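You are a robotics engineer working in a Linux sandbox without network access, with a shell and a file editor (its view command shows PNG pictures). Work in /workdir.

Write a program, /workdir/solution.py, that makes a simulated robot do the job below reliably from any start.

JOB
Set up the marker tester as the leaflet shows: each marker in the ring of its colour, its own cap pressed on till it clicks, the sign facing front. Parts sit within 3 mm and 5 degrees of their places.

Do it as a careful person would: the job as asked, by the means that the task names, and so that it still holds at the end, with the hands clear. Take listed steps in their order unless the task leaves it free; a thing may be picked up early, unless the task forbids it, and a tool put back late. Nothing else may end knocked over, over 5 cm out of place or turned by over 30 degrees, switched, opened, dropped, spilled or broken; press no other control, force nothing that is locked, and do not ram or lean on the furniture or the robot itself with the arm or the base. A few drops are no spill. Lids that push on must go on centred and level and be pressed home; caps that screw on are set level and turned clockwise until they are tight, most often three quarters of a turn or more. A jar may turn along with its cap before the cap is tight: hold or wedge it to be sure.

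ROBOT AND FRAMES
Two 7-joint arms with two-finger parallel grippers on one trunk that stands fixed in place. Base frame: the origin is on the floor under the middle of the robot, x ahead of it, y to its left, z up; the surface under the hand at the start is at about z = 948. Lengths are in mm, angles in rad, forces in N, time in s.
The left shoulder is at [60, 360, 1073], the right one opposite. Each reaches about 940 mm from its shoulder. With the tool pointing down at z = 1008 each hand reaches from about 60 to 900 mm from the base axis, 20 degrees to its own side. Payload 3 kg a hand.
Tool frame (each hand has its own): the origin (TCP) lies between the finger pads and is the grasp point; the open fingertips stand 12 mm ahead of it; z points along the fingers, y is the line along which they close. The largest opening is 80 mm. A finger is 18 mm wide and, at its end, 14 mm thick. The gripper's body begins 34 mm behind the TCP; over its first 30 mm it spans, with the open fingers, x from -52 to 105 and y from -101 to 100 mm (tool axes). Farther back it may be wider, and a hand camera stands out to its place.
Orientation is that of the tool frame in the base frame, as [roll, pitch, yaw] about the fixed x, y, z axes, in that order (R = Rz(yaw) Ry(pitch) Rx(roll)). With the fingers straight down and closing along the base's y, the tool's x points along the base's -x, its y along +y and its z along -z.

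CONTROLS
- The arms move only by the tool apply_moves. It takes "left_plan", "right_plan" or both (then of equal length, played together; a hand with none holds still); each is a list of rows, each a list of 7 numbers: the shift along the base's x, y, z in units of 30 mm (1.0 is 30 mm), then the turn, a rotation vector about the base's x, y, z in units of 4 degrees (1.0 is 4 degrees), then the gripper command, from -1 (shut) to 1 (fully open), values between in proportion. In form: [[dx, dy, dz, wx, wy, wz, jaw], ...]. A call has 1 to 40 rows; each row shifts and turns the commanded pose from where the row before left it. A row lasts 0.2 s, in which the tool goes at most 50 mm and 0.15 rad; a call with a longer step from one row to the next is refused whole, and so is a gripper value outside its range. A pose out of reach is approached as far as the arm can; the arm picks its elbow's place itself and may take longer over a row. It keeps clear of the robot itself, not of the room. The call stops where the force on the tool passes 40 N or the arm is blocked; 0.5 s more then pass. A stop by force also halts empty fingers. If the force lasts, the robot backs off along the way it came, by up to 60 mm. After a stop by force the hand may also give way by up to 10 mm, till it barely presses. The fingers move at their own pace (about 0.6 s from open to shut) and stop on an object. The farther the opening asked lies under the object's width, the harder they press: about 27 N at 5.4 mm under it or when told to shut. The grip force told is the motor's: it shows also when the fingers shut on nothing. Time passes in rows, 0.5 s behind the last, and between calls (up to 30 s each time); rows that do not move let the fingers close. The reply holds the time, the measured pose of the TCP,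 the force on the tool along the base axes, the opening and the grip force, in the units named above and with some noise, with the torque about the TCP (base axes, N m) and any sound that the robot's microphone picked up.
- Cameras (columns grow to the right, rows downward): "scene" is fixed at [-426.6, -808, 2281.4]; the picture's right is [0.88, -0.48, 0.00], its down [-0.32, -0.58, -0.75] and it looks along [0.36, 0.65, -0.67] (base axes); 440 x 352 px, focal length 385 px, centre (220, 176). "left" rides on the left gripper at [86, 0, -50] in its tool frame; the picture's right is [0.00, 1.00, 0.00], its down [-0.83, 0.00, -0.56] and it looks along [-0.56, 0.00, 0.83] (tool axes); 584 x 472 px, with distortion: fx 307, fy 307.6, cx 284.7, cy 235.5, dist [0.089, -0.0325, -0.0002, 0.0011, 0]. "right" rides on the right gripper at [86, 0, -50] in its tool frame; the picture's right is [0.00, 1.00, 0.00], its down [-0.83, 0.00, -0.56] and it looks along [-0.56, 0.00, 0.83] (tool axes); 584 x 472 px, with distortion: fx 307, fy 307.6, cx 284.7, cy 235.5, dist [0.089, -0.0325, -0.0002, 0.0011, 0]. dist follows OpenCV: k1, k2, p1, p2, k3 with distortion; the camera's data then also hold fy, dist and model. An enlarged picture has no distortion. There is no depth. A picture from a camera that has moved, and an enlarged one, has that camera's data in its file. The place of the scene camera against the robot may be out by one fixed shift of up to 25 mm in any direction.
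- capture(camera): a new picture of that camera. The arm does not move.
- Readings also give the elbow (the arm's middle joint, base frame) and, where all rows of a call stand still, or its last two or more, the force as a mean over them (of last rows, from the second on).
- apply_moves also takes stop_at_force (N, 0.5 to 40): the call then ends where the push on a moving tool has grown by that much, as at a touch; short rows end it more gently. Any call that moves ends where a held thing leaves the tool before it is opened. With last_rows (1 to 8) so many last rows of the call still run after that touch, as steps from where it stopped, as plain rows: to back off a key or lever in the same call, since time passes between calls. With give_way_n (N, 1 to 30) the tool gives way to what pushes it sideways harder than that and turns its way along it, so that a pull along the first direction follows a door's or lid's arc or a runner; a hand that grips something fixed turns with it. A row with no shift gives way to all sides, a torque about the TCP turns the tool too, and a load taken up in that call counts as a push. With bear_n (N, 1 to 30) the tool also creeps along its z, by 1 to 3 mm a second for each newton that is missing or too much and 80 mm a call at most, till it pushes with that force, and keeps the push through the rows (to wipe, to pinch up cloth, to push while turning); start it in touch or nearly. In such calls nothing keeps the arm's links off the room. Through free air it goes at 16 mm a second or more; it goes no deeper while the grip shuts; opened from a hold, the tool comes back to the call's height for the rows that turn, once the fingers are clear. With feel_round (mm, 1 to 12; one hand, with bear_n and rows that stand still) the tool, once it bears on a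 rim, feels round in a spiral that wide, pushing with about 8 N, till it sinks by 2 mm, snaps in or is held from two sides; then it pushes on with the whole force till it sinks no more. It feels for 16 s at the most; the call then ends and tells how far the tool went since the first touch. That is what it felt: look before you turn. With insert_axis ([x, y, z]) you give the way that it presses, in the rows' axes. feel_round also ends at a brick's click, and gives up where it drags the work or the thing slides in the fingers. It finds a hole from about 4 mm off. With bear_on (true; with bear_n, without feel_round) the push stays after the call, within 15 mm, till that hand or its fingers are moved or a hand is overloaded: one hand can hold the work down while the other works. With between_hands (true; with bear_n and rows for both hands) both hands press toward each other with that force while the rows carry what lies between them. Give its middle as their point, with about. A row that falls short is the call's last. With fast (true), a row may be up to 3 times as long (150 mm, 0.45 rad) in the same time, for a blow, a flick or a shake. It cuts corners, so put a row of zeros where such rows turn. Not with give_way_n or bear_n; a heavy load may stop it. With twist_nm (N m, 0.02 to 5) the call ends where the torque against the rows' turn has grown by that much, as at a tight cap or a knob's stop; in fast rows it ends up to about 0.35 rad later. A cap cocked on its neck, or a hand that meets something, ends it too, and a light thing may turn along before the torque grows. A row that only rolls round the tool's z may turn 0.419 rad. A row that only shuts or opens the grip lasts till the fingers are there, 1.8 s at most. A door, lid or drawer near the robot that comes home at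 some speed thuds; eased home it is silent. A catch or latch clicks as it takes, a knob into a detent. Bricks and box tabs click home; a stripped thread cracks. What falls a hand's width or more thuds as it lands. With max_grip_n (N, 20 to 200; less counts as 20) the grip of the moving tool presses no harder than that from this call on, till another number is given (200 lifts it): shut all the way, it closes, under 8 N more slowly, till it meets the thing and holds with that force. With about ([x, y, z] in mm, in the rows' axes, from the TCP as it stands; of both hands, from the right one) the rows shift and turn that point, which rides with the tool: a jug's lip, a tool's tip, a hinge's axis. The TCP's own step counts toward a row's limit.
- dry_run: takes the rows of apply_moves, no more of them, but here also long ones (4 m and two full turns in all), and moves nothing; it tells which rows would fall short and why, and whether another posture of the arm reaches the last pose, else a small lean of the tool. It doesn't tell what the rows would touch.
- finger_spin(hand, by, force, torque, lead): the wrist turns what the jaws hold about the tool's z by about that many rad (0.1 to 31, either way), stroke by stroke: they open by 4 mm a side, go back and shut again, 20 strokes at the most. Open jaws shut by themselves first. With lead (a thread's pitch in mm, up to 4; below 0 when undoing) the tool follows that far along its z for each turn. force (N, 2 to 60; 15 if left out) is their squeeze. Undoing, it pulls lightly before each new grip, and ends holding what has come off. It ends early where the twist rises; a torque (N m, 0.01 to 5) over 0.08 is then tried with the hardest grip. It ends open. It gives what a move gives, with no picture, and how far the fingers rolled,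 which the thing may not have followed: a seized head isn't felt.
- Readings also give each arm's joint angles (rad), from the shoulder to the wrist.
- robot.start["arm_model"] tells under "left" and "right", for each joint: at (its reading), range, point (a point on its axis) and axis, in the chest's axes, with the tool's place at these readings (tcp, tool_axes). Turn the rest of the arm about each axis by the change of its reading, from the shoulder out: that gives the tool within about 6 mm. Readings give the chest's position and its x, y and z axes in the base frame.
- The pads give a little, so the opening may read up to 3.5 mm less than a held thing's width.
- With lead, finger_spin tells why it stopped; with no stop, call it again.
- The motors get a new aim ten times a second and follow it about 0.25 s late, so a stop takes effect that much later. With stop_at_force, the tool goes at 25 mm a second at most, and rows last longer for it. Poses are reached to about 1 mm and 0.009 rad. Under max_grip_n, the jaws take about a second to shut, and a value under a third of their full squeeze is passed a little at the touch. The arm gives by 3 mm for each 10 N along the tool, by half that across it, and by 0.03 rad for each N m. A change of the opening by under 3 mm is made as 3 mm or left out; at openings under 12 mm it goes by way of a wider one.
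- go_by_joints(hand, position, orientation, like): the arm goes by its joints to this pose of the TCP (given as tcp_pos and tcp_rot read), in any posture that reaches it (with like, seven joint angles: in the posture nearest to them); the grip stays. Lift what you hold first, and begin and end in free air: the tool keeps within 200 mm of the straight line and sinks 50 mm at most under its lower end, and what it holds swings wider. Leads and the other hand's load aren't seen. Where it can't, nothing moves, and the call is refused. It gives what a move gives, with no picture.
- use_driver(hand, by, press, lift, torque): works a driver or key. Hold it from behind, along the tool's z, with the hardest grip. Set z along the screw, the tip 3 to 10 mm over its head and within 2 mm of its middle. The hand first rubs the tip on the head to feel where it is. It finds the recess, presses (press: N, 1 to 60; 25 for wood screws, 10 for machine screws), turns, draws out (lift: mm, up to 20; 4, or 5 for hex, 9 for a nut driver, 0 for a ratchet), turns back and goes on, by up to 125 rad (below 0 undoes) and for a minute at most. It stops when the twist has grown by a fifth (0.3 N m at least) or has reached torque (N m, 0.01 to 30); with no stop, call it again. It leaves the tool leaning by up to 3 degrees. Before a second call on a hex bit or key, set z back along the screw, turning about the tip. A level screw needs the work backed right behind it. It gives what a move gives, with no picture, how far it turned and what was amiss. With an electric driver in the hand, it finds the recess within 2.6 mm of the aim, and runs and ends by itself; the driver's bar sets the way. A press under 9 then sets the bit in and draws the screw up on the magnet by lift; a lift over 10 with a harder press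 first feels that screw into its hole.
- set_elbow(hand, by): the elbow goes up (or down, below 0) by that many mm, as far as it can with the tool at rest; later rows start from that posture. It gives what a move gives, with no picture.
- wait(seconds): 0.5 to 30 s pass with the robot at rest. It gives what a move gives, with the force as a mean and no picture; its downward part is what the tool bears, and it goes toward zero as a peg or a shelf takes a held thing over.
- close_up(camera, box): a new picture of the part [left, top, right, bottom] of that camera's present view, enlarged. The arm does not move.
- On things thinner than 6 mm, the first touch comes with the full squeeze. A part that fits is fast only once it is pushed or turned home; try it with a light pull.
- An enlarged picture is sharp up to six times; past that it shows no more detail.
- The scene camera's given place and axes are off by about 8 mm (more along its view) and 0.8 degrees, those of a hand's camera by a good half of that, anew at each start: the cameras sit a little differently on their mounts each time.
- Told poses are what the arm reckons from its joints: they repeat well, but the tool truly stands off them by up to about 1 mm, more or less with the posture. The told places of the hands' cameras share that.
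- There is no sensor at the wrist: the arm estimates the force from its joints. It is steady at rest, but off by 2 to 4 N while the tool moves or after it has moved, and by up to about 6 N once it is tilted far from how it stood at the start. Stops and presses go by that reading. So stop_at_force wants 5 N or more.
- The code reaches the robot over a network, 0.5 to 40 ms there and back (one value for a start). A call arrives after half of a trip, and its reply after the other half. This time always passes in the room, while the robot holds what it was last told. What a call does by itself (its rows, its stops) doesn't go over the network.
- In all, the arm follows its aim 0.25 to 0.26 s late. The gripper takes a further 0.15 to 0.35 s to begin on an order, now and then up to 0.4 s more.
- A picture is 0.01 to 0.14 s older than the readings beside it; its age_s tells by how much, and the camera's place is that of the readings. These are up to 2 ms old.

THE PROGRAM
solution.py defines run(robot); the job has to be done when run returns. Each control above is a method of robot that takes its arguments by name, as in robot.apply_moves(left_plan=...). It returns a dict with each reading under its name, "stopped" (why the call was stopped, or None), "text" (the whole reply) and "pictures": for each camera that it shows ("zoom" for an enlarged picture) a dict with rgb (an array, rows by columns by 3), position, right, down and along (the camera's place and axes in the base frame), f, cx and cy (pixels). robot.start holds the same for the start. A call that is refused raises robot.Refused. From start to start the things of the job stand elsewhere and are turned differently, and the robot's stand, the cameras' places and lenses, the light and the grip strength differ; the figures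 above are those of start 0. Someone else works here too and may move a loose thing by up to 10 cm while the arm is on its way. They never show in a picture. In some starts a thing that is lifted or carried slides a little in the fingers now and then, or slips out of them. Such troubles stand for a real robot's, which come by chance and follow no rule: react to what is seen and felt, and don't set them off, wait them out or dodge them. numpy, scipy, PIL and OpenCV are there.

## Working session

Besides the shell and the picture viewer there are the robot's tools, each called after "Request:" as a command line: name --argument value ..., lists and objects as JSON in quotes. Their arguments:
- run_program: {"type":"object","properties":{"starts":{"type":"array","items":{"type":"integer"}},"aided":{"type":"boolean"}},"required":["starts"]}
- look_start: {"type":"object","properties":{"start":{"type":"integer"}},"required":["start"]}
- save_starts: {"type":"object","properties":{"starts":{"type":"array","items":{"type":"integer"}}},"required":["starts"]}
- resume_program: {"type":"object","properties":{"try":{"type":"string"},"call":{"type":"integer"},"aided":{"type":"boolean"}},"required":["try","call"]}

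Start 0 reads:
time: 0.0
left_tcp_pos: [502.9, 267.0, 1264.5]
left_tcp_rot: [3.142, 0.0, -3.141]
left_contact_force: [0.0, 0.0, 0.0]
left_moment: [0.0, 0.0, 0.0]
left_opening: 80.1
left_grip_force: 0.1
left_joint angles: [0.099, -0.323, 0.087, 1.918, 0.028, 1.545, 0.182]
left_elbow: [37.0, 355.0, 1399.0]
right_tcp_pos: [588.4, -275.2, 1256.1]
right_tcp_rot: [-3.141, 0.0, 3.141]
right_contact_force: [0.0, 0.0, 0.0]
right_moment: [0.0, 0.0, 0.0]
right_opening: 80.1
right_grip_force: 0.1
right_joint angles: [0.087, -0.07, 0.068, 1.676, 0.005, 1.536, 0.155]
right_elbow: [118.9, -349.2, 1393.9]
chest position: [-0.0, 0.1, 1073.0]
chest axes: [[1.0, 0.0, 0.0], [0.0, 1.0, 0.0], [0.0, 0.0, 1.0]]
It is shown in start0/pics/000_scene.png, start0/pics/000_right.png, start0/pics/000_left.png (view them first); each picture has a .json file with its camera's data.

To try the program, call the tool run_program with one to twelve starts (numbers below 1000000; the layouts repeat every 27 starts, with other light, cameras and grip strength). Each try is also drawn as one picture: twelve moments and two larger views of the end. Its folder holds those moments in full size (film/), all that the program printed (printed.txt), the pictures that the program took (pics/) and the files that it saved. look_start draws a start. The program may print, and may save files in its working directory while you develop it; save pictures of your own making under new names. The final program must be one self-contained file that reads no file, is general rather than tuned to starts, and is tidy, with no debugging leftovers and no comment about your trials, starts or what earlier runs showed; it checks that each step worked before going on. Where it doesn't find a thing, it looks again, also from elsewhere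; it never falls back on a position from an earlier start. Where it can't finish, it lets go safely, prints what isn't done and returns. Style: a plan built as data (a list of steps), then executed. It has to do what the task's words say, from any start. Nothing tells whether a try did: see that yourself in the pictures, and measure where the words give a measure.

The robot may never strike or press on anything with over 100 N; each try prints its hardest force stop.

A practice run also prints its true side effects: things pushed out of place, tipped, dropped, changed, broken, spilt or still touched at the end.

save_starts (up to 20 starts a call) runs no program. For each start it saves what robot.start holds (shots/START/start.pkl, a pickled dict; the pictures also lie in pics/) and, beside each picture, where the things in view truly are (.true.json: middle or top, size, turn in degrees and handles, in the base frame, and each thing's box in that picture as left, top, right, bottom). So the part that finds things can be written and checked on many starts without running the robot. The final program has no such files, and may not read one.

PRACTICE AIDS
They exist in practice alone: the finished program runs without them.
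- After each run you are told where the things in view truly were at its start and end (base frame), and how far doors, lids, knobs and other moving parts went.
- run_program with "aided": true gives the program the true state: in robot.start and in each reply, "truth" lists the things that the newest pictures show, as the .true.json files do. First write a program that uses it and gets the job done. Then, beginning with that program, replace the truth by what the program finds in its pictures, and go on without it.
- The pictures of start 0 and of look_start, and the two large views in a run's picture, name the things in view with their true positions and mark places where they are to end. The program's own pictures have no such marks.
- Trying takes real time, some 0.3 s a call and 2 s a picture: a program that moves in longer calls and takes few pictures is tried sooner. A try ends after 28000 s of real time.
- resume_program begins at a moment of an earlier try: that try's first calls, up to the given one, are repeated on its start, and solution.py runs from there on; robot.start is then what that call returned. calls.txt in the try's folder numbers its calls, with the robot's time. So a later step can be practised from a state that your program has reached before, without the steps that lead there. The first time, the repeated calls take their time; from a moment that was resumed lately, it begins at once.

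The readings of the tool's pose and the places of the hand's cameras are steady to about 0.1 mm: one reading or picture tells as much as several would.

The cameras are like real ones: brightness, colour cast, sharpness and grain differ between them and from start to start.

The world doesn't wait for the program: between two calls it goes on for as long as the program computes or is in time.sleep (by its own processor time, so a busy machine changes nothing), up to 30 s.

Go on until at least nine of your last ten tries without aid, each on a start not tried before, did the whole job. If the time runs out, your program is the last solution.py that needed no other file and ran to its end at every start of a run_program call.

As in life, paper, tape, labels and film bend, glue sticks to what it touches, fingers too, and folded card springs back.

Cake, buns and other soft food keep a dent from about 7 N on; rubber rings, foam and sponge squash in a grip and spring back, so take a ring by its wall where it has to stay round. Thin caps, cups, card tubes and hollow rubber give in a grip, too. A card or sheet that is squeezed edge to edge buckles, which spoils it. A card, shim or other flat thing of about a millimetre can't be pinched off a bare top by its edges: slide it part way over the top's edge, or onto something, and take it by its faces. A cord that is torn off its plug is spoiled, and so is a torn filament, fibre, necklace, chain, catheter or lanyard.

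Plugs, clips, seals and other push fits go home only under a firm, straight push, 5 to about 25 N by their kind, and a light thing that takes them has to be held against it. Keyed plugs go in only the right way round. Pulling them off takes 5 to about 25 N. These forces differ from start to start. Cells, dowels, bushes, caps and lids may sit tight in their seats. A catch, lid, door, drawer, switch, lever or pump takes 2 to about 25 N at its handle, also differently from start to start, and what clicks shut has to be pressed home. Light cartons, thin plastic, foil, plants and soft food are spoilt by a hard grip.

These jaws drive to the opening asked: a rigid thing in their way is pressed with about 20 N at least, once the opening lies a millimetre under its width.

```bash
cd /workdir; ls -laR . | head -50; cat start0/pics/*.json
```

```text
.:
total 16
drwxr-xr-x  4 agent agent 4096 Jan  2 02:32 .
drwxr-xr-x 22 root  root  4096 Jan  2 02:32 ..
drwxr-xr-x  2 agent agent 4096 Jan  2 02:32 pics
drwxr-xr-x  3 agent agent 4096 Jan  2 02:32 start0

./pics:
total 8
drwxr-xr-x 2 agent agent 4096 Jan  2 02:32 .
drwxr-xr-x 4 agent agent 4096 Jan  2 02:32 ..

./start0:
total 12
drwxr-xr-x 3 agent agent 4096 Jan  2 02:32 .
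drwxr-xr-x 4 agent agent 4096 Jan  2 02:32 ..
drwxr-xr-x 2 agent agent 4096 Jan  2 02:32 pics

./start0/pics:
total 920
drwxr-xr-x 2 agent agent   4096 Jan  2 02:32 .
drwxr-xr-x 3 agent agent   4096 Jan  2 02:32 ..
-rw-r--r-- 1 agent agent    273 Jan  1  1970 000_left.json
-rw-r--r-- 1 agent agent 312173 Jan  1  1970 000_left.png
-rw-r--r-- 1 agent agent    274 Jan  1  1970 000_right.json
-rw-r--r-- 1 agent agent 361609 Jan  1  1970 000_right.png
-rw-r--r-- 1 agent agent    198 Jan  1  1970 000_scene.json
-rw-r--r-- 1 agent agent 240256 Jan  1  1970 000_scene.png
{"position": [415.0, 267.6, 1314.9], "right": [-0.0003, 1.0, -0.0011], "down": [0.8266, 0.0008, 0.5628], "along": [0.5628, -0.0007, -0.8266], "f": 307.0, "cx": 284.7, "cy": 235.5, "fy": 307.6, "dist": [0.089, -0.0325, -0.0002, 0.0011, 0], "model": "radial", "age_s": 0.041}{"position": [503.0, -275.2, 1306.8], "right": [-0.0006, 1.0, -0.0011], "down": [0.8268, 0.0011, 0.5625], "along": [0.5625, -0.0005, -0.8268], "f": 307.0, "cx": 284.7, "cy": 235.5, "fy": 307.6, "dist": [0.089, -0.0325, -0.0002, 0.0011, 0], "model": "radial", "age_s": 0.035}{"position": [-426.6, -808.0, 2281.4], "right": [0.8755, -0.4832, 0.0], "down": [-0.3217, -0.5829, -0.7461], "along": [0.3606, 0.6532, -0.6658], "f": 385.3, "cx": 220.0, "cy": 176.0, "age_s": 0.095}
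```

View /workdir/start0/pics/000_scene.png

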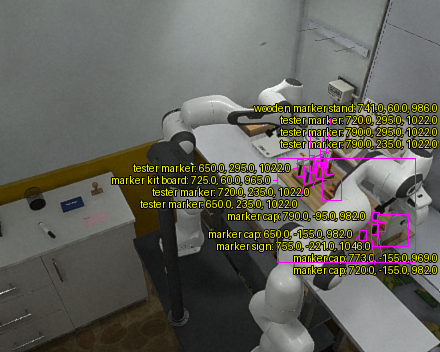

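View /workdir/start0/pics/000_right.png

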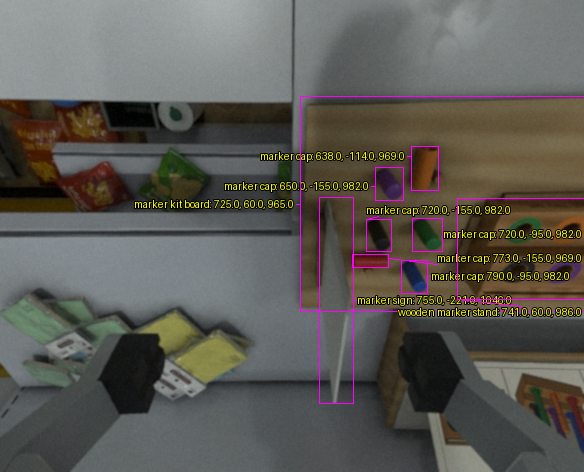

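View /workdir/start0/pics/000_left.png

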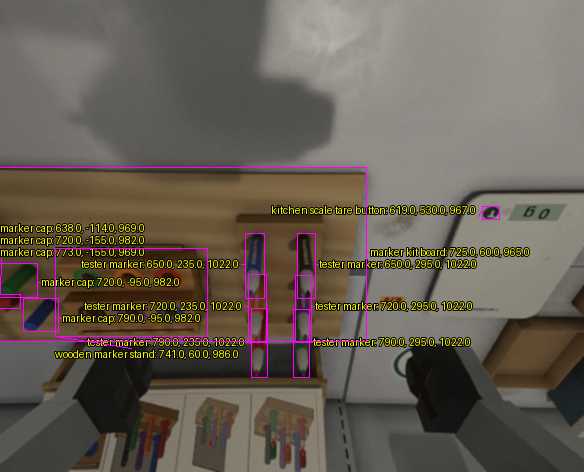

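Request:
save_starts --starts '[0,1,2,3,4,5,6,7,8,9,10,11,12,13,14,15,16,17,18,19]'

```text
shots/0: start.pkl, pics/000_scene.true.json, pics/000_right.true.json, pics/000_left.true.json
shots/1: start.pkl, pics/000_scene.true.json, pics/000_right.true.json, pics/000_left.true.json
shots/2: start.pkl, pics/000_scene.true.json, pics/000_right.true.json, pics/000_left.true.json
shots/3: start.pkl, pics/000_scene.true.json, pics/000_right.true.json, pics/000_left.true.json
shots/4: start.pkl, pics/000_scene.true.json, pics/000_right.true.json, pics/000_left.true.json
shots/5: start.pkl, pics/000_scene.true.json, pics/000_right.true.json, pics/000_left.true.json
shots/6: start.pkl, pics/000_scene.true.json, pics/000_right.true.json, pics/000_left.true.json
shots/7: start.pkl, pics/000_scene.true.json, pics/000_right.true.json, pics/000_left.true.json
shots/8: start.pkl, pics/000_scene.true.json, pics/000_right.true.json, pics/000_left.true.json
shots/9: start.pkl, pics/000_scene.true.json, pics/000_right.true.json, pics/000_left.true.json
shots/10: start.pkl, pics/000_scene.true.json, pics/000_right.true.json, pics/000_left.true.json
shots/11: start.pkl, pics/000_scene.true.json, pics/000_right.true.json, pics/000_left.true.json
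shots/12: start.pkl, pics/000_scene.true.json, pics/000_right.true.json, pics/000_left.true.json
shots/13: start.pkl, pics/000_scene.true.json, pics/000_right.true.json, pics/000_left.true.json
shots/14: start.pkl, pics/000_scene.true.json, pics/000_right.true.json, pics/000_left.true.json
shots/15: start.pkl, pics/000_scene.true.json, pics/000_right.true.json, pics/000_left.true.json
shots/16: start.pkl, pics/000_scene.true.json, pics/000_right.true.json, pics/000_left.true.json
shots/17: start.pkl, pics/000_scene.true.json, pics/000_right.true.json, pics/000_left.true.json
shots/18: start.pkl, pics/000_scene.true.json, pics/000_right.true.json, pics/000_left.true.json
shots/19: start.pkl, pics/000_scene.true.json, pics/000_right.true.json, pics/000_left.true.json
```

Request:
look_start --start 1

```text
time: 0.0
left_tcp_pos: [482.0, 247.9, 1276.3]
left_tcp_rot: [-3.141, 0.0, 3.141]
left_contact_force: [0.0, 0.0, 0.0]
left_moment: [0.0, 0.0, 0.0]
left_opening: 80.0
left_grip_force: 0.0
left_joint angles: [0.152, -0.365, 0.086, 1.925, 0.03, 1.58, 0.23]
left_elbow: [24.0, 358.1, 1398.0]
right_tcp_pos: [479.2, -75.3, 1305.8]
right_tcp_rot: [3.141, 0.0, -3.142]
right_contact_force: [0.0, 0.0, 0.0]
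right_moment: [0.0, 0.0, 0.0]
right_opening: 80.0
right_grip_force: 0.0
right_joint angles: [0.489, -0.122, 0.098, 1.604, 0.012, 1.658, 0.588]
right_elbow: [94.0, -333.0, 1396.8]
chest position: [-0.1, -0.1, 1072.8]
chest axes: [[1.0, -0.0002, 0.0], [0.0002, 1.0, 0.0], [0.0, 0.0, 1.0]]
pictures: runs/002_start1/pics/000_scene.png, runs/002_start1/pics/000_right.png, runs/002_start1/pics/000_left.png
```

```bash
cd /workdir; ls shots/0 shots/0/pics; cat shots/0/pics/000_scene.true.json; echo; python3 -c "
import pickle
d=pickle.load(open('shots/0/start.pkl','rb'))
for k,v in d.items():
    if k!='pictures': print(k, repr(v)[:3000])
for k,v in d['pictures'].items(): print(k,{a:(b if a!='rgb' else b.shape) for a,b in v.items()})
"; nproc; free -g; python3 -c "import cv2,scipy,numpy;print(cv2.__version__,scipy.__version__,numpy.__version__)"; pip list 2>/dev/null
```

```text
shots/0:
pics
start.pkl

shots/0/pics:
000_left.json
000_left.png
000_left.true.json
000_right.json
000_right.png
000_right.true.json
000_scene.json
000_scene.png
000_scene.true.json
{"time_s": 0.0, "things": [{"name": "tester marker", "centre": [790.0, 235.0, 1022.0], "size": [18.0, 18.0, 127.0], "yaw": -90.0, "tilt": 0, "foot_top_z": [959.0, 1086.0], "box": [326, 158, 333, 174]}, {"name": "tester marker", "centre": [720.0, 235.0, 1022.0], "size": [18.0, 18.0, 127.0], "yaw": -90.0, "tilt": 0, "foot_top_z": [959.0, 1086.0], "box": [316, 162, 322, 178]}, {"name": "tester marker", "centre": [790.0, 295.0, 1022.0], "size": [18.0, 18.0, 127.0], "yaw": -90.0, "tilt": 0, "foot_top_z": [959.0, 1086.0], "box": [320, 151, 325, 167]}, {"name": "tester marker", "centre": [650.0, 235.0, 1022.0], "size": [18.0, 18.0, 127.0], "yaw": -90.0, "tilt": 0, "foot_top_z": [959.0, 1086.0], "box": [304, 165, 310, 183]}, {"name":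 "tester marker", "centre": [720.0, 295.0, 1022.0], "size": [18.0, 18.0, 127.0], "yaw": -90.0, "tilt": 0, "foot_top_z": [959.0, 1086.0], "box": [309, 155, 314, 172]}, {"name": "tester marker", "centre": [650.0, 295.0, 1022.0], "size": [18.0, 18.0, 127.0], "yaw": -90.0, "tilt": 0, "foot_top_z": [959.0, 1086.0], "box": [297, 159, 303, 176]}, {"name": "marker sign", "centre": [755.0, -221.0, 1046.0], "size": [154.0, 3.0, 175.0], "yaw": 180.0, "tilt": 1, "foot_top_z": [959.0, 1134.0], "box": [377, 214, 408, 246]}, {"name": "marker cap", "centre": [773.0, -155.0, 969.0], "size": [20.0, 20.0, 46.0], "yaw": 0.0, "tilt": 90, "foot_top_z": [959.0, 979.0], "box": [377, 222, 385, 231]}, {"name": "marker cap", "centre": [638.0, -114.0, 969.0], "size": [20.0, 20.0, 46.0], "yaw": -88.0, "tilt": 90, "foot_top_z": [959.0, 979.0]}, {"name": "marker cap", "centre": [720.0, -95.0, 982.0], "size": [20.0, 20.0, 46.0], "yaw": -90.0, "tilt": 0, "foot_top_z": [959.0, 1005.0]}, {"name": "marker cap", "centre": [790.0, -95.0, 982.0], "size": [20.0, 20.0, 46.0], "yaw": -90.0, "tilt": 0, "foot_top_z": [959.0, 1005.0], "box": [372, 212, 379, 220]}, {"name": "marker cap", "centre": [650.0, -155.0, 982.0], "size": [20.0, 20.0, 46.0], "yaw": -90.0, "tilt": 0, "foot_top_z": [959.0, 1005.0], "box": [359, 230, 366, 240]}, {"name": "marker cap", "centre": [720.0, -155.0, 982.0], "size": [20.0, 20.0, 46.0], "yaw": -90.0, "tilt": 0, "foot_top_z": [959.0, 1005.0], "box": [371, 224, 378, 234]}, {"name": "kitchen scale tare button", "centre": [619.0, 530.0, 967.0], "handles": [[619.0, 530.0, 969.0]], "moves": "slides", "axis": [0.0, 0.0, -1.0], "now": -0.0, "shut_open": [0.0, 2.0]}, {"name": "marker kit board", "centre": [725.0, 60.0, 965.0], "size": [620.0, 310.0, 35.0], "yaw": -90.0, "tilt": 0, "foot_top_z":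 [948.0, 983.0], "box": [277, 158, 415, 262]}, {"name": "wooden marker stand", "centre": [741.0, 60.0, 986.0], "size": [170.0, 116.0, 55.0], "yaw": -90.0, "tilt": 0, "foot_top_z": [959.0, 1014.0], "box": [322, 179, 341, 200]}]}
stopped None
text 'time: 0.0\nleft_tcp_pos: [502.9, 267.0, 1264.5]\nleft_tcp_rot: [3.142, 0.0, -3.141]\nleft_contact_force: [0.0, 0.0, 0.0]\nleft_moment: [0.0, 0.0, 0.0]\nleft_opening: 80.1\nleft_grip_force: 0.1\nleft_joint angles: [0.099, -0.323, 0.087, 1.918, 0.028, 1.545, 0.182]\nleft_elbow: [37.0, 355.0, 1399.0]\nright_tcp_pos: [588.4, -275.2, 1256.1]\nright_tcp_rot: [-3.141, 0.0, 3.141]\nright_contact_force: [0.0, 0.0, 0.0]\nright_moment: [0.0, 0.0, 0.0]\nright_opening: 80.1\nright_grip_force: 0.1\nright_joint angles: [0.087, -0.07, 0.068, 1.676, 0.005, 1.536, 0.155]\nright_elbow: [118.9, -349.2, 1393.9]\nchest position: [-0.0, 0.1, 1073.0]\nchest axes: [[1.0, 0.0, 0.0], [0.0, 1.0, 0.0], [0.0, 0.0, 1.0]]'
time 0.0
left_tcp_pos [502.9, 267.0, 1264.5]
left_tcp_rot [3.142, 0.0, -3.141]
left_contact_force [0.0, 0.0, 0.0]
left_moment [0.0, 0.0, 0.0]
left_opening 80.1
left_grip_force 0.1
left_joint angles [0.099, -0.323, 0.087, 1.918, 0.028, 1.545, 0.182]
left_elbow [37.0, 355.0, 1399.0]
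right_tcp_pos [588.4, -275.2, 1256.1]
right_tcp_rot [-3.141, 0.0, 3.141]
right_contact_force [0.0, 0.0, 0.0]
right_moment [0.0, 0.0, 0.0]
right_opening 80.1
right_grip_force 0.1
right_joint angles [0.087, -0.07, 0.068, 1.676, 0.005, 1.536, 0.155]
right_elbow [118.9, -349.2, 1393.9]
chest position [-0.0, 0.1, 1073.0]
chest axes [[1.0, 0.0, 0.0], [0.0, 1.0, 0.0], [0.0, 0.0, 1.0]]
arm_model {'left': {'at': [0.09913, -0.32306, 0.08796, 1.91829, 0.0281, 1.54514, 0.18151], 'range': [[-2.86234, 2.86234], [-1.72788, 1.72788], [-2.86234, 2.86234], [0.10472, 3.03687], [-2.86234, 2.86234], [-0.57596, 3.12414], [-3.64774, 2.07694]], 'point': [[60.0, 360.0, 0.0], [60.0, 360.0, 0.0], [-39.9, 369.9, 299.6], [37.0, 355.0, 325.7], [416.2, 282.9, 398.4], [416.2, 282.9, 398.4], [502.7, 267.0, 291.4]], 'axis': [[0.0, 0.0, -1.0], [0.099, 0.9951, 0.0], [0.316, -0.0315, -0.9482], [0.1815, 0.983, 0.0279], [-0.9832, 0.1808, 0.0255], [0.1809, 0.9835, -0.0003], [-0.0002, 0.0003, 1.0]], 'slides': [False, False, False, False, False, False, False], 'tcp': [502.8, 266.9, 191.4], 'tool_axes': [[-1.0, 0.0003, -0.0002], [0.0003, 1.0, -0.0003], [0.0002, -0.0003, -1.0]]}, 'right': {'at': [0.08692, -0.06946, 0.06859, 1.67517, 0.00471, 1.53572, 0.15516], 'range': [[-2.86234, 2.86234], [-1.72788, 1.72788], [-2.86234, 2.86234], [0.10472, 3.03687], [-2.86234, 2.86234], [-0.57596, 3.12414], [-3.64774, 2.07694]], 'point': [[60.0, -360.0, 0.0], [60.0, -360.0, 0.0], [38.1, -361.9, 315.2], [119.4, -349.1, 321.0], [501.4, -289.0, 389.9], [501.4, -289.0, 389.9], [588.3, -275.3, 282.9]], 'axis': [[0.0, 0.0, 1.0], [-0.0869, 0.9962, 0.0], [-0.0692, -0.006, 0.9976], [-0.1548, 0.9879, -0.0048], [0.9874, 0.1546, -0.0351], [-0.1547, 0.988, -0.0001], [0.0, -0.0001, -1.0]], 'slides': [False, False, False, False, False, False,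 False], 'tcp': [588.3, -275.4, 182.9], 'tool_axes': [[-1.0, -0.0001, 0.0], [-0.0001, 1.0, -0.0001], [0.0, -0.0001, -1.0]]}}
scene {'position': array([-426.6, -808. , 2281.4]), 'right': array([ 0.8755, -0.4832,  0.    ]), 'down': array([-0.3217, -0.5829, -0.7461]), 'along': array([ 0.3606,  0.6532, -0.6658]), 'f': 385.3, 'cx': 220.0, 'cy': 176.0, 'age_s': 0.095, 'rgb': (352, 440, 3)}
right {'position': array([ 503. , -275.2, 1306.8]), 'right': array([-6.0e-04,  1.0e+00, -1.1e-03]), 'down': array([0.8268, 0.0011, 0.5625]), 'along': array([ 5.625e-01, -5.000e-04, -8.268e-01]), 'f': 307.0, 'cx': 284.7, 'cy': 235.5, 'fy': 307.6, 'dist': array([ 0.089 , -0.0325, -0.0002,  0.0011,  0.    ]), 'model': 'radial', 'age_s': 0.035, 'rgb': (472, 584, 3)}
left {'position': array([ 415. ,  267.6, 1314.9]), 'right': array([-3.0e-04,  1.0e+00, -1.1e-03]), 'down': array([8.266e-01, 8.000e-04, 5.628e-01]), 'along': array([ 5.628e-01, -7.000e-04, -8.266e-01]), 'f': 307.0, 'cx': 284.7, 'cy': 235.5, 'fy': 307.6, 'dist': array([ 0.089 , -0.0325, -0.0002,  0.0011,  0.    ]), 'model': 'radial', 'age_s': 0.041, 'rgb': (472, 584, 3)}
2
               total        used        free      shared  buff/cache   available
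Mem:               3           0           3           0           0           3
Swap:              0           0           0
4.12.0 1.16.1 2.3.5
```

View /workdir/runs/002_start1/pics/000_right.png

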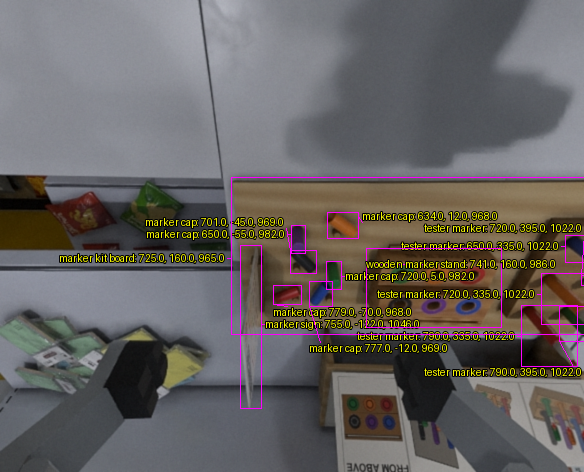

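View /workdir/runs/002_start1/pics/000_left.png

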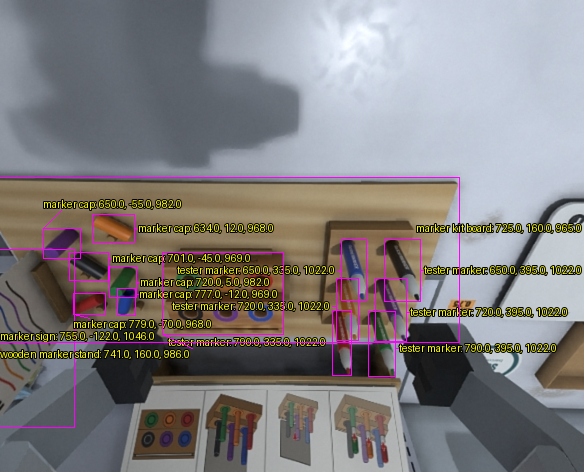

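Request:
save_starts --starts '[20,21,22,23,24,25,26,27,28,29,30,31]'

```text
shots/20: start.pkl, pics/000_scene.true.json, pics/000_right.true.json, pics/000_left.true.json
shots/21: start.pkl, pics/000_scene.true.json, pics/000_right.true.json, pics/000_left.true.json
shots/22: start.pkl, pics/000_scene.true.json, pics/000_right.true.json, pics/000_left.true.json
shots/23: start.pkl, pics/000_scene.true.json, pics/000_right.true.json, pics/000_left.true.json
shots/24: start.pkl, pics/000_scene.true.json, pics/000_right.true.json, pics/000_left.true.json
shots/25: start.pkl, pics/000_scene.true.json, pics/000_right.true.json, pics/000_left.true.json
shots/26: start.pkl, pics/000_scene.true.json, pics/000_right.true.json, pics/000_left.true.json
shots/27: start.pkl, pics/000_scene.true.json, pics/000_right.true.json, pics/000_left.true.json
shots/28: start.pkl, pics/000_scene.true.json, pics/000_right.true.json, pics/000_left.true.json
shots/29: start.pkl, pics/000_scene.true.json, pics/000_right.true.json, pics/000_left.true.json
shots/30: start.pkl, pics/000_scene.true.json, pics/000_right.true.json, pics/000_left.true.json
shots/31: start.pkl, pics/000_scene.true.json, pics/000_right.true.json, pics/000_left.true.json
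```

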